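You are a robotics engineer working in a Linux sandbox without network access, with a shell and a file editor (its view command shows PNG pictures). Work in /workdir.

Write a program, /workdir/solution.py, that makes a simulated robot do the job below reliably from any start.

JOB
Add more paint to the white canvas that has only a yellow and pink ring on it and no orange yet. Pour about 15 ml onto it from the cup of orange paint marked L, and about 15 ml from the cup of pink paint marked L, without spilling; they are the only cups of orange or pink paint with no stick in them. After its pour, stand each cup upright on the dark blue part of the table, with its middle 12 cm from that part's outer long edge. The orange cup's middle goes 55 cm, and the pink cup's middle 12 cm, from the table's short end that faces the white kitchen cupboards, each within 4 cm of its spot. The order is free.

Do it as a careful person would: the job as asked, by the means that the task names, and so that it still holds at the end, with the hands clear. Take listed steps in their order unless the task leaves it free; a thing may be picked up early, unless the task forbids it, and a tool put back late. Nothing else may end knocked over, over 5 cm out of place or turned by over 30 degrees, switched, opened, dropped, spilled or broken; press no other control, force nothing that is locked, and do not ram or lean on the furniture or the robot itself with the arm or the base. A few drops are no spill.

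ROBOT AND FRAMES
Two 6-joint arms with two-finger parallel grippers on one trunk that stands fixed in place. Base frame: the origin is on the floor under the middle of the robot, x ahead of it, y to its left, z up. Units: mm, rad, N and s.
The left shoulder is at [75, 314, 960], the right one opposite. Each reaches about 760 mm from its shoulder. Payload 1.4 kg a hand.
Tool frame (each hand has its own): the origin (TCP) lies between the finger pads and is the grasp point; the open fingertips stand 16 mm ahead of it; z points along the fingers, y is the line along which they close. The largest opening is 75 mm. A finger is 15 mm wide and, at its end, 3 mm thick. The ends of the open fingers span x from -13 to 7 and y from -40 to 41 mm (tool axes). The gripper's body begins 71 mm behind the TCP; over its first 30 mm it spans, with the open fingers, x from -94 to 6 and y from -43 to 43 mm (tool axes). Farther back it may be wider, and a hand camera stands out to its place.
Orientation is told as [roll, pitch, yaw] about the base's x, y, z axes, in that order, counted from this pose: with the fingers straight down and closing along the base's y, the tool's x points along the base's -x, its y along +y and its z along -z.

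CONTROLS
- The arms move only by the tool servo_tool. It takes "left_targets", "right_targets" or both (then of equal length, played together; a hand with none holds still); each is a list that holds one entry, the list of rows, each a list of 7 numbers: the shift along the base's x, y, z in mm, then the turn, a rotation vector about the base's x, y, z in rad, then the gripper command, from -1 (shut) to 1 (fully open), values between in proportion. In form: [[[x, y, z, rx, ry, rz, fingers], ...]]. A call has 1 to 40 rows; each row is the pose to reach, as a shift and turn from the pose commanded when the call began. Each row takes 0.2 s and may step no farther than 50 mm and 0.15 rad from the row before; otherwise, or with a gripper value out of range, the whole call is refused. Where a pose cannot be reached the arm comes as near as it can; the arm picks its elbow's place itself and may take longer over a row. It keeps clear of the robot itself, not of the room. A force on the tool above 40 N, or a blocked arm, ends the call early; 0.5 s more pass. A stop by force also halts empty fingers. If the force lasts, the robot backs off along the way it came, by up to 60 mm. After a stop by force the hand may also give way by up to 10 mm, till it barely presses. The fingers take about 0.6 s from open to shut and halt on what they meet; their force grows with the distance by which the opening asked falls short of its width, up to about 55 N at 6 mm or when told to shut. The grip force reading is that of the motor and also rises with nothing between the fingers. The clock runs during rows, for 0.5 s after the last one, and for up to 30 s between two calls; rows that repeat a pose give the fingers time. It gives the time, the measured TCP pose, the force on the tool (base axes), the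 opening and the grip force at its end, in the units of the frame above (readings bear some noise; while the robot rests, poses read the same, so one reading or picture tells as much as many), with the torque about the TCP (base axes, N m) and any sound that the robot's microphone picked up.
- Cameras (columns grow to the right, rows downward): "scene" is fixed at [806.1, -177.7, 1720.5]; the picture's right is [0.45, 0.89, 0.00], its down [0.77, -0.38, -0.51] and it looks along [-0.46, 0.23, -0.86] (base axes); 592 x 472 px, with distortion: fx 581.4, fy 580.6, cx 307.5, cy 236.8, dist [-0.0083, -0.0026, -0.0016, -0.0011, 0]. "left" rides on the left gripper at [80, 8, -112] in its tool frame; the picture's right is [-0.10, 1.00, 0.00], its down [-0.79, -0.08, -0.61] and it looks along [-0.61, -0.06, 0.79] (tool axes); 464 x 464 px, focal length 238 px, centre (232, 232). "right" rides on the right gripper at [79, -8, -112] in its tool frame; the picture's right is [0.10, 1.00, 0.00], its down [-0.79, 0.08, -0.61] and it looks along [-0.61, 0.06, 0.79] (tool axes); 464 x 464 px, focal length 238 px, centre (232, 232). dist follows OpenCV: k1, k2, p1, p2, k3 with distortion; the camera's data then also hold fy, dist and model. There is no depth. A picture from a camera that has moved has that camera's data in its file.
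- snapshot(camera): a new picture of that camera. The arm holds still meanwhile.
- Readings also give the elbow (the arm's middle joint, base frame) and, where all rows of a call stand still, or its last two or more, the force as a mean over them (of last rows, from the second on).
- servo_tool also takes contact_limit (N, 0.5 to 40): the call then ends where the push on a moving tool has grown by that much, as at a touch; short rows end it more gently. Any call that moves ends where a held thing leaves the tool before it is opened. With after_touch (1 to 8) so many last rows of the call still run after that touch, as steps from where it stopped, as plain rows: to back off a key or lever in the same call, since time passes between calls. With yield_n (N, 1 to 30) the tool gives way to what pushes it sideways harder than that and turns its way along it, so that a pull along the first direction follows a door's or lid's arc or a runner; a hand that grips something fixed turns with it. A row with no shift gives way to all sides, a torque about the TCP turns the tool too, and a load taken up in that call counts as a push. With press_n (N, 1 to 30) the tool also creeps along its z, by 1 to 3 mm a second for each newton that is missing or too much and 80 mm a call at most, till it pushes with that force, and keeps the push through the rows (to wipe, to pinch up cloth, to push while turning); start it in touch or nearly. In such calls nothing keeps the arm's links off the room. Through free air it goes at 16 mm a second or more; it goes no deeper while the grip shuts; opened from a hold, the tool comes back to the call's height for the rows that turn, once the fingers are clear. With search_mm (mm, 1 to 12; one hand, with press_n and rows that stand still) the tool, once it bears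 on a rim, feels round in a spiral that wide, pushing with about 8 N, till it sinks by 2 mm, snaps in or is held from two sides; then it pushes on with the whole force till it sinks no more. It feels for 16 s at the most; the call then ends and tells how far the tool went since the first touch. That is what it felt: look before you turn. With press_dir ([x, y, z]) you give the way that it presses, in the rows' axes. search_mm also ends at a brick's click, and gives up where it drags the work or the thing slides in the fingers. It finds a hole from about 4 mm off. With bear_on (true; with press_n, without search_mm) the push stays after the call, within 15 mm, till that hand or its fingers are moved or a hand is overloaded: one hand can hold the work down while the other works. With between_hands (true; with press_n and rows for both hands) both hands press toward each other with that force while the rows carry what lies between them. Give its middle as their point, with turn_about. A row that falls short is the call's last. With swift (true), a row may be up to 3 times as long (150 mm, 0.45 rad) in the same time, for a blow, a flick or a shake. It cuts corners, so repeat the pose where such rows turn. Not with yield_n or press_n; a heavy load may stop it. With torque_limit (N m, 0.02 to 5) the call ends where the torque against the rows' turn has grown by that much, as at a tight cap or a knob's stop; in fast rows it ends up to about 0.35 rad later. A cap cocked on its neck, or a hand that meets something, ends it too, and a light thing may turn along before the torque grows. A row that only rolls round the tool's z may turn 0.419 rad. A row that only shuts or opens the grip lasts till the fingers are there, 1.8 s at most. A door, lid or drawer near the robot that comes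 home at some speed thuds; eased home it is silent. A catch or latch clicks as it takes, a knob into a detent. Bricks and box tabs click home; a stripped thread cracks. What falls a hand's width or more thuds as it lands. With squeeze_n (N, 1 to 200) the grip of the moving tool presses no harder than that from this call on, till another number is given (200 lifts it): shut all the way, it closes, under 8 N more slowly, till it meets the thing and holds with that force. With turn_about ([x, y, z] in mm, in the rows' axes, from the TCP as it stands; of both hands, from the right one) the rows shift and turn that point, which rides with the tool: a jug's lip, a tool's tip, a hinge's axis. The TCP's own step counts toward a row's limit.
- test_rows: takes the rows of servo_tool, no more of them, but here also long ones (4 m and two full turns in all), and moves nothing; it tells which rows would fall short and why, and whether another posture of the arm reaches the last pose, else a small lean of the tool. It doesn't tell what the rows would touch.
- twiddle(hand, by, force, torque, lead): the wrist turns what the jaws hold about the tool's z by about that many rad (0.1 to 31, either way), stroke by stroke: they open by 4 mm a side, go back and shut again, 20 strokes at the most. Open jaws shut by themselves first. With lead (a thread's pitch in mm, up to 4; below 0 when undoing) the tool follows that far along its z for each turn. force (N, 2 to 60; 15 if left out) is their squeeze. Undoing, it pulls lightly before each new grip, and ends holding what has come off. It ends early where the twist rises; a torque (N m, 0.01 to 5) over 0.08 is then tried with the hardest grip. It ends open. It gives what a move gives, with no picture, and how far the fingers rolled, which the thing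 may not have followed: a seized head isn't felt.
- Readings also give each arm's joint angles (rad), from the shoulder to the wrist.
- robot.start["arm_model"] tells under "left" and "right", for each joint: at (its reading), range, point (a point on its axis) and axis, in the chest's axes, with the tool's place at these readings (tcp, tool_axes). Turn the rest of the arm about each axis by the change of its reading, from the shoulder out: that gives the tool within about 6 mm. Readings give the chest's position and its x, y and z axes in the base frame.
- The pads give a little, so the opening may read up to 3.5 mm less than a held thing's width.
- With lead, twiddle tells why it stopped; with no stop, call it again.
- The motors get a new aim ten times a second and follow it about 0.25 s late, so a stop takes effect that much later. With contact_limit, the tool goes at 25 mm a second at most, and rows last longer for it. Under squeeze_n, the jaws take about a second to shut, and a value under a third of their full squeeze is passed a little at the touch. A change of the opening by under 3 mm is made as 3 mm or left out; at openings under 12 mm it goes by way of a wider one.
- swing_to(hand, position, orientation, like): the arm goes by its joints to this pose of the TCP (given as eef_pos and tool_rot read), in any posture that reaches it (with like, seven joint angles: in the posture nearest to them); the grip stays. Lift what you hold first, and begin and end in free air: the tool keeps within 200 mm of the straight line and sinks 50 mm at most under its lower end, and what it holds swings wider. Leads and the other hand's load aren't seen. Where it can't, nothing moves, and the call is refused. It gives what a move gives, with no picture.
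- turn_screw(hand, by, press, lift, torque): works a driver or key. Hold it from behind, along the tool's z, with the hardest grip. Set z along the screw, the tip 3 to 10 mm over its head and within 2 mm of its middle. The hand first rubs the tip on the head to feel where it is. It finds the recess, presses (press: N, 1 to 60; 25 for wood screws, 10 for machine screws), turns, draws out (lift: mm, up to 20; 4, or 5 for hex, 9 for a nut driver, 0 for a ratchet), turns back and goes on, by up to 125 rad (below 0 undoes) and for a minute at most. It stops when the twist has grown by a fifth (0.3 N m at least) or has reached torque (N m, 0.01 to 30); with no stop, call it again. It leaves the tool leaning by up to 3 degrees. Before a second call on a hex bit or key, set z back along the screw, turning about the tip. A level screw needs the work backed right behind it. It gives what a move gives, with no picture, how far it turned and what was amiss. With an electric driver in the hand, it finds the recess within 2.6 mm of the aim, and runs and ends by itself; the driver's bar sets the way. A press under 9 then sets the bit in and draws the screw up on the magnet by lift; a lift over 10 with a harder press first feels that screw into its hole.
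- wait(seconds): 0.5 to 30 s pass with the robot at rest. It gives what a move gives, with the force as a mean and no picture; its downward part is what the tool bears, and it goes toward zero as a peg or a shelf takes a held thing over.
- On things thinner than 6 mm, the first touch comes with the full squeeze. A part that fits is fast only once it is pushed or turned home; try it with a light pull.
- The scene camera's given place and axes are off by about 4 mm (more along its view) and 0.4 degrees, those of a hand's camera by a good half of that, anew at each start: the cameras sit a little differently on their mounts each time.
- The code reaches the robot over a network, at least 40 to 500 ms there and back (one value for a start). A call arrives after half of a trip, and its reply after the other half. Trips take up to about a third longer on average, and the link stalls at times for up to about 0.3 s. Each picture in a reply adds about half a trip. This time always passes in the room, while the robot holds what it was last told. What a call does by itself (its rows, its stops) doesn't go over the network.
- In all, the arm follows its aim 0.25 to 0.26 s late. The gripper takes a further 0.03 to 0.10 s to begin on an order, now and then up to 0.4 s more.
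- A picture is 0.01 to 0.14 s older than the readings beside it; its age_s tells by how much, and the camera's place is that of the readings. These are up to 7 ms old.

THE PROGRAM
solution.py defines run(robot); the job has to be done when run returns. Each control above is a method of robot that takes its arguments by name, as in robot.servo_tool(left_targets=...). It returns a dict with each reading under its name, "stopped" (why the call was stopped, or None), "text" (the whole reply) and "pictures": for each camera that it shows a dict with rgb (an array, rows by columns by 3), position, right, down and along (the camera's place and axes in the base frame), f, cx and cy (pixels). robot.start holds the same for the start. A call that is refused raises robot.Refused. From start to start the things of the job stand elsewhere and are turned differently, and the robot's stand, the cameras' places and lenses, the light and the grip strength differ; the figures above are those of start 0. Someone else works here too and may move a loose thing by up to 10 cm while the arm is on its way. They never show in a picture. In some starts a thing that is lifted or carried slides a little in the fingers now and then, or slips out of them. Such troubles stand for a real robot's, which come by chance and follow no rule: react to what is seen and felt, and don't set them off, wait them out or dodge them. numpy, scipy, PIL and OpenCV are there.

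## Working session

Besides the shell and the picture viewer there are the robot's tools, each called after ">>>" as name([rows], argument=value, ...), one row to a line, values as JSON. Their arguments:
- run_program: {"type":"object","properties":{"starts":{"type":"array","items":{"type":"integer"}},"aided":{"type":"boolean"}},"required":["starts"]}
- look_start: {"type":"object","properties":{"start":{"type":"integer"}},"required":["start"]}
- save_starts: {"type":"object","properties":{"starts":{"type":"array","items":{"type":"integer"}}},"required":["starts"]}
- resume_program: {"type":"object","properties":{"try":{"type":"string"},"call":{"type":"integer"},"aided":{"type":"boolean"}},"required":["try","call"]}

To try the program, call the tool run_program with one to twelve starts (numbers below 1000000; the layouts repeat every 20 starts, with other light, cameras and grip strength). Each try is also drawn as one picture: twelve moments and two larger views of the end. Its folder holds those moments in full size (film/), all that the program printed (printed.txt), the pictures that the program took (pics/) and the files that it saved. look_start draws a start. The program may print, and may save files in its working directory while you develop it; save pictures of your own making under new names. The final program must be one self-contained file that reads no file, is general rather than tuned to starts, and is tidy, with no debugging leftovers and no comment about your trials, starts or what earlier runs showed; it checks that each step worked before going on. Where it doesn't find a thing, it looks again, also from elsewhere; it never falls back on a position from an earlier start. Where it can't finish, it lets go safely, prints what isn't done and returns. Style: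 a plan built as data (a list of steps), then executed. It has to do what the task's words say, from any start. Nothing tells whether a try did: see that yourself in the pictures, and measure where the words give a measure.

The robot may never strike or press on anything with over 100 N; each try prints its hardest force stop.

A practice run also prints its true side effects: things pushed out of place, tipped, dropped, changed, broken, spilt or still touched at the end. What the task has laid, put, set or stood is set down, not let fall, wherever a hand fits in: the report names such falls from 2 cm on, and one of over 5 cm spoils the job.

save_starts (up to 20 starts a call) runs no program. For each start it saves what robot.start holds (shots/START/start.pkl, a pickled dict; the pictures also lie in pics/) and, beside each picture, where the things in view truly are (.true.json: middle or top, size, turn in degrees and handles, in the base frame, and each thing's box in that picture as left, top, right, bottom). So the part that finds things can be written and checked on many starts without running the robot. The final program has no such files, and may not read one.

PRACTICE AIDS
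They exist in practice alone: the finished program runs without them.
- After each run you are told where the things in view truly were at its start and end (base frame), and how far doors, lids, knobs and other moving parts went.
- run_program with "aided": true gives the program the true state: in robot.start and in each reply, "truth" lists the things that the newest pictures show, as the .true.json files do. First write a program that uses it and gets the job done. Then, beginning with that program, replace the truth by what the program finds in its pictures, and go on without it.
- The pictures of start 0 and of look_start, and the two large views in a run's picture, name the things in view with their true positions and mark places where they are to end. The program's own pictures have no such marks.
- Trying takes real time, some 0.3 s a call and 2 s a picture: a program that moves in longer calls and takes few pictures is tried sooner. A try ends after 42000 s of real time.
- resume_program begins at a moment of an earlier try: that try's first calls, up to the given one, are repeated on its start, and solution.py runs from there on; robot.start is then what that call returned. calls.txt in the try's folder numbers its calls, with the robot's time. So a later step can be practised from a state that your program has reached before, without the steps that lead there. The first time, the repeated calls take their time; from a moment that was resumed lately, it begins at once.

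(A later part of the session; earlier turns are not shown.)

```bash
cd /workdir; wc -l src/*.py; cat src/a_head.py src/d_hand.py
```

```text
  148 src/a_head.py
  302 src/b_find.py
   54 src/c_paint.py
  137 src/d_hand.py
  369 src/e_job.py
 1010 total
"""Pour about 15 ml of pink and of orange paint onto the ring canvas, then stand each cup on its spot.

Units are mm, rad (unless a name says degrees), ml and s; places are in the robot's base frame.
"""
import copy
from dataclasses import dataclass, field
from typing import Callable

import cv2
import numpy as np
from scipy.ndimage import map_coordinates, maximum_filter
from scipy.optimize import least_squares
from scipy.spatial.transform import Rotation

TABLE_Z = 800.0
CANVAS_HALF = np.array([127.0, 101.5])
CANVAS_Z = TABLE_Z + 17.5
CUP_HEIGHT = 69.0          # from the foot to the middle of the rolled rim
RIM_R = 31.75              # middle line of the rolled rim
MOUTH_R, FOOT_R = 30.7, 21.3
UP = np.array([0.0, 0.0, 1.0])
HUES = {"pink": (305, 352), "orange": (8, 31), "yellow": (48, 85)}

SPOTS = {"orange": (120.0, 550.0), "pink": (120.0, 120.0)}     # from the long edge, from the short end
DOSE = 15.0
POOL_DEPTH = {"orange": 3.1, "pink": 4.7}      # the first paint spreads on bare canvas, the second sinks into it
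GAUGED = {"orange": 8.0, "pink": 8.0}          # so much is gauged by the pool's width, the rest by the tilt
FLOW = 1.55                # ml that leave a running cup for each further degree of tilt
POUR_HEIGHT = 55.0         # of the lip over the canvas
SQUEEZE = 8.0              # N; the cups are thin


class Failed(Exception):
    """A step that could not be done."""


# ---------------------------------------------------------------- geometry

def unit(v):
    v = np.asarray(v, float)
    return v / np.linalg.norm(v)


def turn(rotvec):
    return Rotation.from_rotvec(rotvec).as_matrix()


def rotvec_of(matrix):
    return Rotation.from_matrix(matrix).as_rotvec()


def heading(angle):
    return np.array([np.cos(angle), np.sin(angle), 0.0])


def angle_between(a, b):
    return np.arccos(np.clip(unit(a) @ unit(b), -1.0, 1.0))


def across(axis):
    """Two unit vectors square to the axis and to each other."""
    a = unit(np.cross([0, 1, 0] if abs(axis[1]) < 0.9 else [1, 0, 0], axis))
    return a, np.cross(axis, a)


def circle(centre, axis, radius, count=72):
    a, b = across(axis)
    t = np.arange(count)[:, None] * 2 * np.pi / count
    return np.asarray(centre)[..., None, :] + radius * (np.cos(t) * a + np.sin(t) * b)


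def curve_normals(pixels):
    """Unit normals of a closed curve of pixels."""
    t = np.roll(pixels, -1, -2) - np.roll(pixels, 1, -2)
    t /= np.linalg.norm(t, axis=-1, keepdims=True) + 1e-9
    return np.stack([t[..., 1], -t[..., 0]], -1)


def plane_grid(xs, ys, z):
    x, y = np.meshgrid(xs, ys, indexing="ij")
    return np.stack([x, y, np.full(x.shape, float(z))], -1)


def level_distance(a, b):
    return np.linalg.norm((a - b)[:2])


# ---------------------------------------------------------------- pictures

class View:
    """A picture together with the camera that took it."""

    def __init__(self, picture):
        self.rgb = np.asarray(picture["rgb"], np.float32)
        self.white = self.rgb.min(2)
        self.position = np.array(picture["position"], float)
        u, _, vt = np.linalg.svd(np.array([picture[k] for k in ("right", "down", "along")], float))
        self.axes = u @ vt
        self.focal = np.array([picture["f"], picture.get("fy", picture["f"])], float)
        self.centre = np.array([picture["cx"], picture["cy"]], float) - 0.5
        self.dist = np.array(picture.get("dist", np.zeros(5)), float)

    def moved(self, spin, shift):
        """The same picture, with the camera thought of as turned and shifted."""
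        view = copy.copy(self)
        view.axes, view.position = self.axes @ turn(spin).T, self.position + shift
        return view

    def without(self, outline):
        """The same picture, blank inside a convex outline of points."""
        blank = np.zeros(self.white.shape, np.uint8)
        cv2.fillConvexPoly(blank, self.project(outline).round().astype(np.int32), 1)
        view = copy.copy(self)
        view.rgb = np.where(cv2.dilate(blank, np.ones((9, 9), np.uint8))[..., None], np.float32("nan"), self.rgb)
        return view

    def project(self, points):
        q = (np.asarray(points, float) - self.position) @ self.axes.T
        depth = np.maximum(q[..., 2], 1e-3)
        x, y = q[..., 0] / depth, q[..., 1] / depth
        k1, k2, p1, p2, k3 = self.dist
        r2 = np.minimum(x * x + y * y, 2.5)
        gain = 1 + r2 * (k1 + r2 * (k2 + r2 * k3))
        xt, yt = np.clip(x, -2, 2), np.clip(y, -2, 2)
        u = x * gain + 2 * p1 * xt * yt + p2 * (r2 + 2 * xt * xt)
        v = y * gain + p1 * (r2 + 2 * yt * yt) + 2 * p2 * xt * yt
        return np.stack([u, v], -1) * self.focal + self.centre

    def scale(self, points):
        """Pixels to the millimetre at these points."""
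        return self.focal[0] / np.maximum((np.asarray(points) - self.position) @ self.axes[2], 1.0)

    def colours(self, pixels):
        """Colours at the pixels; NaN outside the picture."""
        return np.stack([sample(self.rgb[..., k], pixels) for k in range(3)], -1)


def sample(channel, pixels):
    return map_coordinates(channel, [pixels[..., 1], pixels[..., 0]], order=1, cval=np.nan)


def paint_mask(rgb, colour, saturation=0.35):
    flat = np.nan_to_num(rgb).reshape(-1, 1, 3).astype(np.float32) / 255
    hue, sat, value = cv2.cvtColor(flat, cv2.COLOR_RGB2HSV).reshape(-1, 3).T
    low, high = HUES[colour]
    return ((hue > low) & (hue < high) & (sat > saturation) & (value > 0.2)).reshape(rgb.shape[:-1])




# ---------------------------------------------------------------- moving a hand

TOOL_DOWN = np.diag([-1.0, 1.0, -1.0])


@dataclass
class Pose:
    position: np.ndarray
    rotation: np.ndarray

    def shifted(self, shift):
        return Pose(self.position + shift, self.rotation)


def reaching(yaw, lean_degrees):
    """The tool's axes with the fingers leaning from straight down toward this heading."""
    return turn(yaw * UP) @ turn([0, -np.radians(lean_degrees), 0]) @ TOOL_DOWN


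class Hand:
    def __init__(self, robot, side):
        self.robot, self.side = robot, side
        self.outward = 1.0 if side == "left" else -1.0
        self.pivot = np.array(robot.start["arm_model"][side]["point"][0]) * [1, 1, 0]
        self.fingers = 1.0
        self.note(robot.start)
        eye = np.array(robot.start["pictures"][side]["position"])
        self.eye = self.pose.rotation.T @ (eye - self.pose.position)

    def note(self, reply):
        rotation = Rotation.from_euler("xyz", reply[self.side + "_tool_rot"]).as_matrix() @ TOOL_DOWN
        self.pose = Pose(np.array(reply[self.side + "_eef_pos"], float), rotation)
        self.width = reply[self.side + "_width"]

    def bearing(self, point):
        return np.arctan2(point[1] - self.pivot[1], point[0] - self.pivot[0])

    def radius(self, point):
        return level_distance(point, self.pivot)

    def look(self):
        return View(self.robot.snapshot(camera=self.side)["pictures"][self.side])

    def wait(self, seconds):
        self.note(self.robot.wait(seconds=seconds))

    def targets(self, poses):
        """One row for each pose, counted from where the tool is."""
        rows = [[*(pose.position - self.pose.position), *rotvec_of(pose.rotation @ self.pose.rotation.T),
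                 self.fingers] for pose in poses]
        return {self.side + "_targets": [np.array(rows).tolist()]}

    def reaches(self, *poses):
        return f"{self.side} hand would fall short" not in self.robot.test_rows(**self.targets(poses))

    def play(self, poses, **options):
        """Runs through the poses; says whether a touch that was asked for ended it."""
        reply = self.robot.servo_tool(**self.targets(poses), **options)
        self.note(reply)
        if reply["stopped"] and "contact_limit" not in options:
            raise Failed(f"the {self.side} arm was stopped ({reply['stopped']})")
        return bool(reply["stopped"])

    def move(self, *waypoints, speed=150.0, turn_rate=0.5, within=25.0):
        """Goes through the waypoints and makes up for what friction leaves short of the last."""
        goal = waypoints[-1]
        for _ in range(3):
            last, poses = self.pose, []
            for waypoint in waypoints:
                shift, spin = waypoint.position - last.position, rotvec_of(waypoint.rotation @ last.rotation.T)
                count = int(np.ceil(5 * max(np.linalg.norm(shift) / speed, np.linalg.norm(spin) / turn_rate, 0.01)))
                poses += [Pose(last.position + shift * k / count, turn(spin * k / count) @ last.rotation)
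                          for k in range(1, count + 1)]
                last = waypoint
            for first in range(0, len(poses), 39):
                part = poses[first:first + 39]
                self.play(part + part[-1:])
            miss = np.linalg.norm(self.pose.position - goal.position)
            if miss < within:
                return
            waypoints = [goal]
        if miss > 25:
            raise Failed(f"the {self.side} arm stays {miss:.0f} mm short of its aim")

    def grip(self, fingers, **options):
        self.fingers = fingers
        self.play([self.pose] * 4, **options)

    def with_eye_at(self, place, yaw, lean_degrees):
        rotation = reaching(yaw, lean_degrees)
        return Pose(place - rotation @ self.eye, rotation)

    def rise(self, height=TABLE_Z + 170):
        """The pose straight above the present one, clear of the cups."""
        return self.pose.shifted(max(height - self.pose.position[2], 0.0) * UP)

    def rest(self):
        """Draws the arm up and back, out of the scene camera's way."""
        yaw = self.outward * 0.25
        pose = Pose(self.pivot + 240 * heading(yaw) + (TABLE_Z + 270) * UP, reaching(yaw, 25))
        if np.linalg.norm(pose.position - self.pose.position) > 30:
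            self.move(self.rise(), pose)

    def let_go(self):
        """Opens the fingers and draws them back from what stands between them."""
        self.grip(1.0)
        ahead = self.pose.rotation[:, 2] * [1, 1, 0]
        self.move(self.pose.shifted(5 * UP - 45 * ahead), speed=50)


@dataclass
class Spout:
    """The poses of a hand that tip its cup about the lip, with the lip over an aim."""
    hand: Hand
    hold: Rim              # the cup's rim in the tool's frame
    aim: np.ndarray
    swing: float           # of the cup's mouth, outward from the arm's bearing
    SKEW = np.radians(30)  # of the lip, round the rim from the point straight ahead of the fingers

    def bearing(self, degrees):
        swing = np.interp(degrees, (0, 50), (self.SKEW, self.swing))
        return self.hand.bearing(self.aim) + self.hand.outward * swing

    def pose(self, degrees):
        axis, tilt, way = self.hold.axis, np.radians(degrees), heading(self.bearing(degrees))
        lip = turn(self.hand.outward * self.SKEW * axis) @ unit(np.cross(axis, np.cross([0, 0, 1], axis)))
        new_axis, new_lip = np.sin(tilt) * way + np.cos(tilt) * UP, np.cos(tilt) * way - np.sin(tilt) * UP
        rotation = (np.array([new_lip, np.cross(new_axis, new_lip), new_axis]).T
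                    @ np.array([lip, np.cross(axis, lip), axis]))
        over_foot = max(CUP_HEIGHT * np.cos(tilt) - (MOUTH_R - FOOT_R) * np.sin(tilt), 0.0)
        place = self.aim + 4 * heading(self.bearing(90)) + (POUR_HEIGHT + over_foot) * UP
        return Pose(place - rotation @ (self.hold.centre + MOUTH_R * lip), rotation)

    def poses(self, *tilts):
        return [self.pose(degrees) for degrees in tilts]
```

```bash
cd /workdir; cat src/e_job.py
```

```text
# ---------------------------------------------------------------- the job

@dataclass
class Cup:
    colour: str
    spot: tuple                    # its distances from the table's long edge and short end
    hand: Hand = None
    stood: np.ndarray = None       # its rim's middle where it last stood
    hold: Rim = None               # its rim in the tool's frame, while it is held
    poured: float = 0.0
    trim: np.ndarray = field(default_factory=lambda: np.zeros(3))      # added to the spot to make up for a miss
    ruled_out: list = field(default_factory=list)                      # places where it was sought in vain

    def rim(self):
        pose = self.hand.pose
        return Rim(pose.position + pose.rotation @ self.hold.centre, pose.rotation @ self.hold.axis)

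    def held_at(self, rim):
        pose = self.hand.pose
        self.hold = Rim(pose.rotation.T @ (rim.centre - pose.position), pose.rotation.T @ rim.axis)


class Job:
    def __init__(self, robot):
        self.robot = robot
        self.hands = [Hand(robot, side) for side in ("left", "right")]
        self.cups = {colour: Cup(colour, spot) for colour, spot in SPOTS.items()}
        self.table = self.canvas = self.chart = None

    # ---- looking

    def free_hands(self):
        busy = [cup.hand for cup in self.cups.values() if cup.hold]
        return [hand for hand in self.hands if hand not in busy]

    def withdraw(self):
        for hand in self.free_hands():
            hand.rest()

    def outlooks(self):
        """Views of the table, as many as are asked for: the scene camera's, then the free hands'."""
        self.withdraw()
        yield View(self.robot.snapshot(camera="scene")["pictures"]["scene"])
        for hand in self.free_hands():
            for yaw, lean in ((0.0, 12), (-0.4 * hand.outward, 28)):
                hand.move(hand.rise(), hand.with_eye_at(hand.pivot + [130, 0, TABLE_Z + 350], yaw, lean))
                yield hand.look()
            hand.rest()

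    def note_canvas(self, view):
        canvas = find_canvas(view, self.canvas and self.canvas.centre)
        if canvas:
            self.canvas, self.chart = canvas, paint_chart(view, canvas.centre, 100)

    def survey(self):
        views = []
        for view in self.outlooks():
            views.append(view)
            self.table = self.table or find_table(views)
            if not self.canvas:
                self.note_canvas(view)
            if self.table and self.canvas:
                return
        raise Failed("the canvas isn't seen" if self.table else "the table's corner isn't seen")

    def locate(self, cup):
        """The rim of the cup of this colour that has no stick, as the hand that is to take it sees it."""
        def unlikeness(place):
            if cup.stood is not None:
                return level_distance(place, cup.stood)
            return self.table.distances(place)[0] + 1000 * (self.canvas.gap(place) < 15)

        for count, view in enumerate(self.outlooks()):
            if count == 0:
                self.note_canvas(view)
            rims = find_cups(view, cup.colour, np.arange(200, 800, 2.0), np.arange(-480, 600, 2.0))
            places = sorted((on_table(view, rim) for rim in rims), key=unlikeness)
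            for place in places:
                if all(level_distance(place, other) > 30 for other in cup.ruled_out):
                    spot = self.table.place(*cup.spot)
                    cup.hand = min(self.hands, key=lambda hand: max(hand.radius(place), hand.radius(spot)))
                    rim = self.inspect(cup, place, [other for other in places if other is not place])
                    if rim:
                        return rim
                    cup.ruled_out.append(place)
                    raise Failed(f"no {cup.colour} cup without a stick stands where one was seen")
        cup.ruled_out.clear()
        raise Failed(f"no {cup.colour} cup without a stick is seen")

    def inspect(self, cup, place, others=()):
        """Looks closely, from several sides if need be, for the cup at or near a place; others are not it."""
        hand, swings = cup.hand, [0.0, -0.45, 0.45]
        for _ in range(5):
            yaw = hand.bearing(place) + swings[0]
            poses = (hand.with_eye_at(place - 120 * heading(yaw) + 138 * UP, yaw, lean) for lean in (30, 38, 46))
            pose = next(filter(hand.reaches, poses), None)
            rims = []
            if pose:
                hand.move(hand.rise(), pose)
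                view, steps = hand.look(), np.arange(-130, 131, 2.0)
                rims = find_cups(view, cup.colour, place[0] + steps, place[1] + steps, (-10, 0, 10, 20))
                rims = [fit_rim(view, rim, 0.2) for rim in rims
                        if all(level_distance(rim.centre, other) > 40 for other in others)]
                rims = [rim for rim in rims if stick_sign(view, rim) < 0.05]
            if rims:
                rim = min(rims, key=lambda rim: level_distance(rim.centre, place))
                if level_distance(rim.centre, place) < 30:
                    return rim
                place = rim.centre
            elif len(swings) > 1:
                swings.pop(0)
            else:
                break
        return None

    def check_hold(self, cup):
        """Measures anew how the cup sits in the fingers, and gives the view that shows it."""
        if cup.hand.width < 35:
            raise Failed(f"the {cup.colour} cup isn't in the fingers")
        view = cup.hand.look()
        rim = fit_outline(view, cup.rim(), 0.88)
        if rim.support > 0.65:
            cup.held_at(rim)
        return view

    # ---- picking up

    def pick_up(self, cup):
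        if cup.hold:
            return
        rim = self.locate(cup)
        hand, yaw = cup.hand, cup.hand.bearing(rim.centre)

        def beside(back, up, lean):
            upright = turn(np.cross(UP, rim.axis))
            return Pose(rim.centre + upright @ (up * UP - back * heading(yaw)), upright @ reaching(yaw, lean))

        lean = next((lean for lean in (50, 58) if hand.reaches(beside(4, 45, lean), beside(0, -21, lean))), None)
        if lean is None:
            raise Failed(f"the {cup.colour} cup is out of reach")
        hand.move(beside(25, 45, lean), beside(35, 10, lean), beside(35, -21, lean), speed=70, within=4)
        rim = fit_outline(hand.look(), rim)
        if rim.support < 0.62:
            raise Failed(f"the {cup.colour} cup no longer stands before the fingers")
        hand.move(beside(30, -21, lean), beside(4, -21, lean), speed=50, within=3)
        hand.grip(-1.0, squeeze_n=SQUEEZE)
        cup.stood = rim.centre
        cup.held_at(rim)
        self.check_hold(cup)
        cup.stood = cup.rim().centre
        hand.move(hand.pose.shifted(55 * UP), speed=60)
        self.check_hold(cup)

    # ---- pouring

    def pour(self, cup):
        if cup.poured:
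            raise Failed(f"the pour broke off after about {cup.poured:.0f} ml")
        self.pick_up(cup)
        hand, helper = cup.hand, self.free_hands()[0]
        spouts = (Spout(hand, cup.hold, self.canvas.centre, swing) for swing in np.radians((97, 112, 82)))
        spout = next((spout for spout in spouts if hand.reaches(*spout.poses(0, 25, 50, 70, 86))), None)
        if spout is None:
            raise Failed("the canvas is out of reach")
        try:
            hand.move(hand.rise(spout.pose(0).position[2] - 10), *spout.poses(0, 10, 20, 30, 40, 50),
                      speed=100, turn_rate=0.35)
            self.take_aim(cup, spout)
            gauge = self.set_watch(helper, cup, spout)
            self.meter(helper, cup, spout, gauge)
        finally:
            self.tip_back(cup, spout)
        helper.rest()

    def take_aim(self, cup, spout):
        """Brings the lip over the middle of the paint as the pouring hand's own camera sees it."""
        for _ in range(4):
            view = self.check_hold(cup)
            middle = match_chart(view.without(cup_outline(view, cup.rim())), self.chart, spout.aim)
            if middle is None:
                raise Failed("the ring isn't seen under the cup")
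            change = level_distance(middle, spout.aim)
            spout.aim, spout.hold = middle, cup.hold
            cup.hand.move(spout.pose(50), speed=60, within=5)
            if change < 12:
                return
        raise Failed("the cup doesn't settle over the ring")

    def set_watch(self, helper, cup, spout):
        """Places the other hand's camera where it sees under the cup, and gives a gauge for its pictures."""
        for swing in np.radians((48, 38, 58, 28)):
            yaw = spout.bearing(90) + cup.hand.outward * swing
            pose = helper.with_eye_at(spout.aim - 275 * heading(yaw) + 185 * UP, yaw, 34)
            if not helper.reaches(pose):
                continue
            helper.move(helper.rise(), pose)
            self.take_aim(cup, spout)
            cup.hand.move(*spout.poses(55, 60), turn_rate=0.15)
            view = helper.look()
            canvas = find_canvas(view, spout.aim)
            view = canvas and aligned(view, canvas)
            if view:
                if level_distance(canvas.centre, self.canvas.centre) > 50:
                    self.canvas = canvas
                return Gauge(view, canvas, cup.colour)
            cup.hand.move(spout.pose(50))
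        raise Failed("the other hand gets no view of the canvas")

    def meter(self, helper, cup, spout, gauge):
        """Tips by degrees till the pool's width shows a known amount, then on by the angle that the rest takes."""
        def tip(degrees):
            cup.hand.play(spout.poses(degrees) * 12)
            return gauge.volume(helper.look())

        tilt = 60.0
        while cup.poured < GAUGED[cup.colour]:
            if tilt > (90 if cup.poured else 84):
                cup.poured = max(cup.poured, 1.0)
                raise Failed("too little paint is seen to arrive")
            tilt += 1
            seen = tip(tilt)
            if seen and not cup.poured:
                tip(tilt)          # paint that the lip has held back comes in a rush
                seen = tip(tilt)
            cup.poured = seen
        gauged, further = cup.poured, max(DOSE - cup.poured, 0.0) / FLOW
        for degrees in np.linspace(0, further, round(further) + 1)[1:]:
            tip(tilt + degrees)
            cup.poured = gauged + FLOW * degrees
        print(f"Poured about {cup.poured:.0f} ml of {cup.colour} paint.")

    def tip_back(self, cup, spout):
        """Ends the flow, lets the lip drip off over the canvas and brings the cup upright."""
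        tilt = np.degrees(angle_between(cup.rim().axis, UP))
        if tilt > 47:
            cup.hand.move(*spout.poses(max(tilt - 12, 45), 45))
            cup.hand.wait(3)
        cup.hand.move(*spout.poses(*[degrees for degrees in (30, 20, 10) if degrees < tilt], 0), speed=100)

    # ---- setting down

    def free_spot(self, cup):
        """The cup's spot, or a place close to it if the canvas has come too near."""
        steps = np.arange(-20, 21, 4.0)
        shifts = plane_grid(steps, steps, 0).reshape(-1, 3)
        spot = self.table.place(*cup.spot) + cup.trim
        spot = spot + min(shifts, key=lambda shift: np.linalg.norm(shift) - 3 * min(self.canvas.gap(spot + shift), 40))
        if self.canvas.gap(spot) < 28:
            raise Failed(f"the canvas covers the {cup.colour} cup's spot")
        return spot

    def stand(self, cup):
        self.pick_up(cup)
        self.set_down(cup, self.free_spot(cup))

    def set_down(self, cup, place):
        hand, goal = cup.hand, np.array([place[0], place[1], cup.stood[2]])

        def over(height):
            rotation = turn((hand.bearing(goal) - np.arctan2(*hand.pose.rotation[1::-1, 2])) * UP) @ hand.pose.rotation
            rotation = turn(np.cross(rotation @ cup.hold.axis, UP)) @ rotation
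            return Pose(goal + height * UP - rotation @ cup.hold.centre, rotation)

        hand.move(hand.rise(over(60).position[2]), over(60), over(35), speed=100)
        self.check_hold(cup)
        hand.move(over(14), speed=40, within=4)
        hand.play([over(height) for height in range(12, -7, -2)], contact_limit=4)
        self.check_hold(cup)
        if cup.rim().centre[2] > goal[2] + 8:
            hand.move(over(2), speed=25)
        cup.hold, cup.stood = None, goal
        hand.let_go()
        hand.rest()

    def miss(self, cup):
        """How far the standing cup is from its spot."""
        spot, steps = self.table.place(*cup.spot), np.arange(-130, 131, 2.0)
        view = next(self.outlooks())
        places = [on_table(view, rim) for rim in find_cups(view, cup.colour, spot[0] + steps, spot[1] + steps)]
        places = [place for place in places if self.canvas.gap(place) > 15]
        if not places:
            rim = self.inspect(cup, spot + CUP_HEIGHT * UP)
            if rim is None:
                raise Failed(f"the {cup.colour} cup isn't seen standing on its spot")
            places = [rim.centre - cup.trim]
        return (min(places, key=lambda place: level_distance(place, spot)) - spot) * [1, 1, 0]

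    def confirm(self, cup):
        """Sees that the cup stands on its spot, and stands it anew if it is well off."""
        if cup.hold:
            self.stand(cup)
        miss = self.miss(cup)
        if np.linalg.norm(miss) > 25:
            if np.linalg.norm(miss) < 60:
                cup.trim = cup.trim - miss
            self.stand(cup)
            miss = self.miss(cup)
        if np.linalg.norm(miss) > 36:
            raise Failed(f"the {cup.colour} cup stands {np.linalg.norm(miss):.0f} mm off its spot")
        print(f"The {cup.colour} cup stands {np.linalg.norm(miss):.0f} mm from its spot.")

    # ---- when a step fails

    def recover(self):
        """Forgets a cup that has left the fingers, and takes empty hands out of the way."""
        for hand in self.hands:
            hand.wait(0.5)
        for cup in self.cups.values():
            if cup.hold and cup.hand.width < 35:
                cup.hold = None
        for hand in self.free_hands():
            if hand.fingers < 1 or hand.pose.position[2] < TABLE_Z + 110:
                hand.let_go()
            hand.rest()

    def put_back(self, cup):
        """Stands a cup that is still held where it came from."""
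        if cup.hold:
            self.set_down(cup, cup.stood)


# ---------------------------------------------------------------- the plan

@dataclass
class Step:
    title: str
    action: Callable
    colour: str = None
    needs: "Step" = None           # an earlier step without which this one is left out


def make_plan():
    survey = Step("find the table and the canvas", Job.survey)
    plan, checks = [survey], []
    for colour in SPOTS:
        pick_up = Step(f"pick up the {colour} cup", Job.pick_up, colour, survey)
        stand = Step(f"stand the {colour} cup on its spot", Job.stand, colour, pick_up)
        plan += [pick_up,
                 Step(f"pour the {colour} paint", Job.pour, colour, pick_up),
                 stand,
                 Step(f"free the hand of the {colour} cup", Job.put_back, colour)]
        checks.append(Step(f"check the {colour} cup's place", Job.confirm, colour, stand))
    clearing = [Step(f"let go of the {colour} cup", Job.put_back, colour) for colour in SPOTS]
    return plan + checks + clearing + [Step("draw the hands clear", Job.withdraw)]


def attempt(job, step, tries=4):
    """Runs a step, recovering and trying again where it fails; says whether it was done."""
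    arguments = [job.cups[step.colour]] if step.colour else []
    for count in range(tries + 1):
        try:
            if count:
                job.recover()
            if count < tries:
                step.action(job, *arguments)
                return True
        except (Failed, job.robot.Refused, ValueError) as trouble:
            print(f"Trying to {step.title}: {trouble}")
    return False


def run(robot):
    job, undone = Job(robot), []
    for step in make_plan():
        if step.needs in undone or not attempt(job, step):
            undone.append(step)
    print("Not done: " + "; ".join(step.title for step in undone) + "." if undone else "The job is done.")
```

```bash
cd /workdir; cat src/b_find.py src/c_paint.py
```

```text
# ---------------------------------------------------------------- finding the table

@dataclass
class Table:
    corner: np.ndarray     # where the dark part's outer long edge meets the short end
    yaw: float

    def place(self, from_edge, from_end):
        return self.corner + from_edge * heading(self.yaw) + from_end * heading(self.yaw + np.pi / 2)

    def distances(self, point):
        """How far a point lies from the long edge and from the short end."""
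        offset = point - self.corner
        return np.array([offset @ heading(self.yaw), offset @ heading(self.yaw + np.pi / 2)])


def find_table(views):
    """The corner of the dark blue part, from the steps in colour along its two edges, or None."""
    step, reach = 2.0, 6
    xs, ys = np.arange(100, 720, step), np.arange(-560, 520, step)
    best = (0.0, None)
    for yaw in np.radians(np.arange(-12, 12.1, 0.5)):
        points = plane_grid(xs, ys, TABLE_Z) @ turn(yaw * UP).T
        edge, end = 0.0, 0.0
        for view in views:
            uv = view.project(points).astype(np.float32)
            rgb = cv2.remap(view.rgb, uv[..., 0], uv[..., 1], cv2.INTER_LINEAR, borderValue=(np.nan,) * 3)
            rgb = cv2.blur(rgb, (3, 3)) + 4
            look = np.stack([np.log(rgb[..., 2] / rgb[..., 0]) / 0.08, np.log(rgb.mean(-1)) / 0.3], -1)
            blue = (look[..., 0] > 1.5) & (rgb.mean(-1) < 150)
            if blue.sum() < 2000:
                continue
            top = np.nan_to_num(np.exp(-0.25 * ((look - np.median(look[blue], 0)) ** 2).sum(-1)))
            steps = []
            for axis in (0, 1):
                jump = np.linalg.norm(np.roll(look, -2, axis) - np.roll(look, 2, axis), axis=-1)
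                steps.append(np.nan_to_num(np.tanh(jump / 2)) * np.roll(top, -reach, axis)
                             * (1 - 0.7 * np.roll(top, reach, axis)))
            edge, end = np.maximum(edge, steps[0]), np.maximum(end, steps[1])
        if np.isscalar(edge):
            continue
        # Mean support of 600 mm of long edge and of 260 mm of short end, starting at each corner.
        edge = cv2.blur(edge, (300, 1), anchor=(0, 0), borderType=cv2.BORDER_CONSTANT)
        end = cv2.blur(end, (1, 130), anchor=(0, 0), borderType=cv2.BORDER_CONSTANT)
        score = cv2.blur(np.sqrt(np.abs(edge * end)), (3, 3))[:180, :260]
        i, j = np.unravel_index(score.argmax(), score.shape)
        if score[i, j] > best[0]:
            best = (score[i, j], Table(points[i, j], yaw))
    return best[1] if best[0] > 0.4 else None


# ---------------------------------------------------------------- finding the canvas

@dataclass
class Canvas:
    centre: np.ndarray     # middle of its top face
    yaw: float             # of its long side

    def points(self, local):
        """Base-frame places of points given along and across the top face."""
        local = np.asarray(local, float)
        return (self.centre + local[..., :1] * heading(self.yaw)
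                + local[..., 1:] * heading(self.yaw + np.pi / 2))

    def local(self, point):
        offset = point - self.centre
        return np.array([offset @ heading(self.yaw), offset @ heading(self.yaw + np.pi / 2)])

    def gap(self, point):
        """Level distance from a point to the canvas."""
        return np.linalg.norm(np.maximum(np.abs(self.local(point)) - CANVAS_HALF, 0))


def canvas_outline(canvas, eye, count=24):
    """Points on the canvas's outline as seen from the eye, and their outward directions."""
    t = np.linspace(-0.88, 0.88, count)[:, None]
    points, outward = [], []
    for side in np.array([[1, 0], [0, 1], [-1, 0], [0, -1]]):
        line = canvas.points((side + t * side[::-1]) * CANVAS_HALF)
        normal = canvas.points(side) - canvas.centre
        if (eye - line[0]) @ normal > 0:
            line = line - (CANVAS_Z - TABLE_Z - 1) * UP
        points.append(line)
        outward.append(np.tile(normal, (count, 1)))
    return np.concatenate(points), np.concatenate(outward)


def outline_contrast(view, canvas, shifts, band):
    """For each shift of the canvas, how much brighter it is just inside its outline than outside."""
    points, outward = canvas_outline(canvas, view.position, 12)
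    points = points + shifts[:, None]
    inner = sample(view.rgb[..., 0], view.project(points - band * outward))
    outer = sample(view.rgb[..., 0], view.project(points + band * outward))
    return np.nan_to_num(np.clip((inner - outer) / (inner + outer + 10), -0.2, 0.3)).mean(-1) / 0.3


def fit_canvas(view, canvas, span, degrees):
    """The best place for the canvas within so many mm and degrees, and how well its outline shows there."""
    for span, pitch, turns, band in ((span, 6, np.arange(-degrees, degrees + 1, 4), 9), (6, 1.5, np.arange(-4, 5), 4)):
        offsets = np.arange(-span, span + 0.1, pitch)
        shifts = plane_grid(offsets, offsets, 0).reshape(-1, 3)
        yaws = canvas.yaw + np.radians(turns)
        scores = np.array([outline_contrast(view, Canvas(canvas.centre, yaw), shifts, band) for yaw in yaws])
        i, j = np.unravel_index(scores.argmax(), scores.shape)
        canvas = Canvas(canvas.centre + shifts[j], yaws[i])
    return canvas, scores.max()


def find_canvas(view, near=None):
    """The white canvas around a ring of yellow and pink paint: the one near a place, else the one with no orange."""
    if near is None:
        grid = plane_grid(np.arange(120, 760, 3.0), np.arange(-450, 550, 3.0), CANVAS_Z)
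    else:
        grid = plane_grid(near[0] + np.arange(-210, 211, 3.0), near[1] + np.arange(-210, 211, 3.0), CANVAS_Z)
    rgb = view.colours(view.project(grid))
    radius = np.hypot(*np.mgrid[-30:31, -30:31]) * 3.0

    def share(colour, saturation, zone):
        return cv2.filter2D(paint_mask(rgb, colour, saturation).astype(np.float32), -1, zone / zone.sum())

    ring = share("yellow", 0.22, (radius > 50) & (radius < 70))
    ring *= np.minimum(share("pink", 0.15, radius < 52) + 0.1, 0.4) / 0.4
    if near is None:
        ring *= share("orange", 0.55, radius < 70) < 0.1
    if ring.max() < 0.12:
        return None
    canvas, score = fit_canvas(view, Canvas(grid[np.unravel_index(ring.argmax(), ring.shape)], 0.0), 36, 90)
    return canvas if score > 0.45 else None


def aligned(view, canvas):
    """The view with its camera's pose put right by the canvas's outline, or None if that isn't found."""
    points, outward = canvas_outline(canvas, view.position, 30)
    x = np.zeros(6)
    for reach in (14.0, 8.0, 5.0, 3.0):
        trial = view.moved(x[:3], x[3:])
        pixels = trial.project(points)
        along = trial.project(points + np.cross(UP, outward)) - pixels
        normals = along[:, ::-1] * [1, -1] / np.linalg.norm(along, axis=1, keepdims=True)
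        normals *= np.sign(((trial.project(points + outward) - pixels) * normals).sum(1))[:, None]
        offsets = np.arange(-reach - 1.5, reach + 1.6, 0.25)
        profile = np.nan_to_num(sample(view.rgb[..., 0], pixels[:, None] + offsets[:, None] * normals[:, None]), nan=-1)
        inner, outer = profile[:, :-12], profile[:, 12:]
        drop = (inner - outer) * (outer >= 0) * (inner > 1.35 * outer + 2)
        seen = drop.max(1) > 15
        found = pixels + offsets[6 + drop.argmax(1), None] * normals

        def misfit(x):
            return np.r_[((view.moved(x[:3], x[3:]).project(points) - found) * normals).sum(1)[seen],
                         x[:3] / 0.05, x[3:] / 10]

        fit = least_squares(misfit, x, loss="cauchy", f_scale=reach / 3, x_scale=[0.01] * 3 + [3] * 3)
        x = fit.x
    seen[seen] = np.abs(fit.fun[:-6]) < 1.5
    sides = np.sort(seen.reshape(4, -1).sum(1))
    return view.moved(x[:3], x[3:]) if sides.sum() >= 40 and sides[1] >= 5 else None


# ---------------------------------------------------------------- finding cups

@dataclass
class Rim:
    centre: np.ndarray
    axis: np.ndarray
    support: float = 0.0   # share of the ring that the picture bears out


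def ridge(view, pixels, normals, width):
    """How much whiter the pixels are than their neighbours on both sides."""
    middle = sample(view.white, pixels)
    a, b = sample(view.white, pixels + width * normals), sample(view.white, pixels - width * normals)
    return np.nan_to_num((middle - 0.7 * np.maximum(a, b) - 0.3 * np.minimum(a, b)) / (middle + 25))


def rim_scores(view, centres, axis):
    pixels = view.project(circle(centres, axis, RIM_R, 32))
    width = np.maximum(2.0, 2.4 * view.scale(centres))[:, None, None]
    return np.clip(ridge(view, pixels, curve_normals(pixels), width), 0, 0.12).mean(-1) / 0.12


def fit_rim(view, rim, lean=0.1):
    """Fits the rim's ring to the picture; lean is how far its axis may be expected to differ."""
    centre, axis, count = rim.centre, rim.axis, 120
    t = np.arange(count)[:, None] * 2 * np.pi / count
    for reach in (4.0, 3.0, 2.5):
        pixels = view.project(circle(centre, axis, RIM_R, count))
        normals = curve_normals(pixels)
        width = max(2.0, 2.4 * view.scale(centre))
        offsets = np.arange(-reach, reach + 0.01, 0.25)
        profile = ridge(view, pixels[:, None] + offsets[:, None] * normals[:, None], normals[:, None], width)
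        peak, at = profile.max(1), profile.argmax(1)
        weight = np.clip(profile - 0.5 * peak[:, None], 0, None) * (np.abs(offsets - offsets[at, None]) < width)
        found = pixels + (weight @ offsets / (weight.sum(1) + 1e-9))[:, None] * normals
        seen = (peak > 0.04) & (at > 0) & (at < len(offsets) - 1)
        if seen.sum() < 20:
            return Rim(centre, axis)
        a, b = across(axis)

        def misfit(x):
            tilt = turn(x[3] * a + x[4] * b)
            ring = centre + x[:3] + RIM_R * (np.cos(t) * a + np.sin(t) * b) @ tilt.T
            return np.r_[((view.project(ring) - found) * normals).sum(1)[seen],
                         (tilt @ axis - rim.axis) * 0.3 / lean]

        fit = least_squares(misfit, np.zeros(5), loss="soft_l1", f_scale=0.3, x_scale=[1, 1, 1, 0.02, 0.02])
        centre, axis = centre + fit.x[:3], turn(fit.x[3] * a + fit.x[4] * b) @ axis
    return Rim(centre, axis, (np.abs(fit.fun[:-3]) < 0.7).sum() / count)


def paint_shares(view, rim):
    """How much of the cup's lower part shows each colour of paint."""
    points = np.concatenate([circle(rim.centre - depth * rim.axis, rim.axis, radius, 24)
                             for depth in (44, 52, 60, 66) for radius in (8, 15, 20)])
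    rgb = view.colours(view.project(points))
    return {colour: paint_mask(rgb, colour, 0.22).mean() for colour in HUES}


def find_cups(view, colour, xs, ys, heights=(0.0,)):
    """Rims of the upright cups with paint of this colour over a grid of places, the clearest first."""
    found = []
    for height in heights:
        grid = plane_grid(xs, ys, TABLE_Z + CUP_HEIGHT + height)
        tinted = paint_mask(view.colours(view.project(grid - 55 * UP)), colour, 0.22).astype(np.float32)
        window = int(30 / (xs[1] - xs[0])) | 1
        likely = cv2.blur(tinted, (window, window)) > 0.04
        score = np.zeros(likely.shape)
        if likely.any():
            score[likely] = rim_scores(view, grid[likely], UP)
        peaks = (score > 0.3) & (score == maximum_filter(score, window))
        found += zip(score[peaks], grid[peaks])
    rims = []
    for _, centre in sorted(found, key=lambda entry: -entry[0])[:16]:
        if any(angle_between(centre - view.position, rim.centre - view.position)
               < 20 / np.linalg.norm(centre - view.position) for rim in rims):
            continue
        rim = fit_rim(view, Rim(centre, UP), 0.05)
        shares = paint_shares(view, rim)
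        if (rim.support > 0.5 and angle_between(rim.axis, UP) < 0.25 and abs(rim.centre[2] - centre[2]) < 50
                and shares[colour] > 0.1 and max(shares, key=shares.get) == colour):
            rims.append(rim)
    return rims


def on_table(view, rim):
    """Where the line of sight to a rim passes the height of a standing cup's rim."""
    sight = rim.centre - view.position
    return view.position + sight * (TABLE_Z + CUP_HEIGHT - view.position[2]) / sight[2]




def stick_sign(view, rim):
    """How clearly a line of pale wood runs where a stick that leans in this cup would."""
    tops = circle(rim.centre, rim.axis, MOUTH_R - 1, 144)
    feet = circle(rim.centre - (CUP_HEIGHT - 3) * rim.axis, rim.axis, 4 - FOOT_R, 144)
    best = 0.0
    for skew in range(-18, 19, 6):
        lengths = tops - np.roll(feet, skew, 0)
        sticks = tops[:, None] + np.linspace(-0.4, 0.3, 24)[:, None] * lengths[:, None]
        flanks = np.cross(lengths, tops - view.position)
        flanks /= np.linalg.norm(flanks, axis=1, keepdims=True)
        middle, left, right = (view.colours(view.project(sticks + side * flanks[:, None])) for side in (0, -8, 8))
        line = np.sqrt(np.maximum(((middle - left) * (middle - right)).sum(-1), 0)) / (middle.sum(-1) + 60)
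        woody = (middle[..., 0] > middle[..., 2]) & (middle[..., 1] > 0.68 * middle[..., 0])
        extent = np.linalg.norm(view.project(sticks[:, 0]) - view.project(sticks[:, -1]), axis=1)
        signs = np.quantile(np.nan_to_num(line) * woody, 0.3, axis=1) * (extent > 25 * view.scale(rim.centre))
        best = max(best, signs.max())
    return best


def cup_outline(view, rim, count=90):
    """Points spread evenly round the cup's outline as the camera sees it."""
    ends = np.concatenate([circle(rim.centre + rim.axis, rim.axis, RIM_R),
                           circle(rim.centre - CUP_HEIGHT * rim.axis, rim.axis, FOOT_R)])
    hull = cv2.convexHull(view.project(ends).astype(np.float32), returnPoints=False)[:, 0]
    corners = ends[np.r_[hull, hull[0]]]
    way = np.r_[0, np.cumsum(np.linalg.norm(np.diff(view.project(corners), axis=0), axis=1))]
    return np.stack([np.interp(np.arange(count) * way[-1] / count, way, corners[:, k]) for k in range(3)], -1)


def fit_outline(view, rim, width=1.0):
    """Fits the outline of a cup that is seen from its side; a grip leaves it only this share of its width."""
    points = cup_outline(view, rim)
    normals = curve_normals(view.project(points))
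    middle = rim.centre - CUP_HEIGHT / 3 * rim.axis
    side = unit(np.cross(rim.axis, middle - view.position))
    frame = np.array([side, rim.axis, np.cross(side, rim.axis)])
    local = (points - middle) @ frame.T
    best = np.array([0.0, 0.0, 0.0, 0.0, width])       # shift across, along and in depth; lean; width
    for band, spans, counts in ((2.5, (14, 18, 12, 0.08, 0), (15, 19, 5, 3, 1)),
                                (1.5, (2, 2, 6, 0.04, 0.04), (5, 5, 5, 5, 3)),
                                (1.0, (1, 1, 3, 0.02, 0.02), (5, 5, 5, 3, 3))):
        ranges = [np.linspace(-span, span, count) for span, count in zip(spans, counts)]
        trials = best + np.stack(np.meshgrid(*ranges), -1).reshape(-1, 5)
        shapes = local * (trials[:, None, 4:] * [1, 0, 0] + [0, 1, 1])
        pixels = view.project(middle + (shapes @ turn(-trials[:, 3:4] * UP) + trials[:, None, :3]) @ frame)
        inner, outer = view.colours(pixels - band * normals), view.colours(pixels + band * normals)
        edge = np.nan_to_num(np.abs(inner - outer).sum(-1) / ((inner + outer).sum(-1) + 60))
        scores = np.tanh(edge / 0.1).mean(1)
        best = trials[scores.argmax()]
    axis = turn(best[3] * frame[2]) @ rim.axis
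    return Rim(middle + best[:3] @ frame + CUP_HEIGHT / 3 * axis, axis, scores.max())


# ---------------------------------------------------------------- measuring paint

def paint_chart(view, middle, half):
    """For a square of the canvas's plane: masks of where each colour of paint lies, and of where it is bare."""
    steps = np.arange(-half, half + 1, 2.0)
    rgb = view.colours(view.project(plane_grid(middle[0] + steps, middle[1] + steps, CANVAS_Z + 3)))
    bare = (rgb.min(-1) > 0.7 * rgb.max(-1)) & (rgb[..., 0] > 100)
    return np.array([paint_mask(rgb, colour, 0.4) for colour in HUES] + [bare], np.float32)


def match_chart(view, chart, near, reach=130):
    """Where this view shows the middle of the charted paint, or None."""
    seen = paint_chart(view, near, chart.shape[1] - 1 + reach)
    paint = chart[:-1].sum(0)
    kernels = [2 * mask - chart.sum(0) for mask in chart[:-1]] + [-0.5 * paint]
    score = sum(cv2.matchTemplate(layer, kernel, cv2.TM_CCORR) for layer, kernel in zip(seen, kernels))
    i, j = np.unravel_index(score.argmax(), score.shape)
    return near + [2.0 * i - reach, 2.0 * j - reach, 0] if score.max() > 0.15 * paint.sum() else None


class Gauge:
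    """Watches a pool of fresh paint grow at the canvas's middle, from a camera that holds still."""
    PITCH = 0.5

    def __init__(self, view, canvas, colour):
        self.colour = colour
        away = unit((canvas.centre - view.position) * [1, 1, 0])
        # The pool's far part may lie behind the cup or in glare, so its width is taken from the near part.
        grid = plane_grid(np.arange(-50, 14, self.PITCH), np.arange(-60, 60, self.PITCH), 3.0)
        self.pixels = view.project(canvas.centre + grid @ np.array([away, np.cross(UP, away), UP]))
        margin = canvas.points(plane_grid(np.linspace(-1, 1, 21), (-0.9, 0.9), 0)[..., :2] * (CANVAS_HALF - 8))
        white = np.nanmedian(view.colours(view.project(margin)).reshape(-1, 3), 0)
        self.cast = white / white.mean()
        self.old = cv2.dilate(self.painted(view), np.ones((9, 5), np.uint8))

    def painted(self, view):
        red, green, blue = np.moveaxis(np.nan_to_num(view.colours(self.pixels)) / self.cast, -1, 0)
        vivid = (green < 0.68 * red) & (red > 50)
        return (vivid & ((blue < green) == (self.colour == "orange"))).astype(np.uint8)

    def width(self, view):
        """The width of the patch that has newly taken on the colour."""
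        fresh = cv2.morphologyEx(self.painted(view) & ~self.old, cv2.MORPH_OPEN, np.ones((13, 13), np.uint8))
        count, labels, stats, _ = cv2.connectedComponentsWithStats(fresh)
        if count < 2:
            return 0.0
        rows = (labels == 1 + stats[1:, cv2.CC_STAT_AREA].argmax()).sum(1)
        return np.sort(rows)[-8:].mean() * self.PITCH

    def volume(self, view):
        """Millilitres in the pool; true only while it is small enough to spread freely."""
        return POOL_DEPTH[self.colour] * np.pi / 4 * self.width(view) ** 2 / 1000
```

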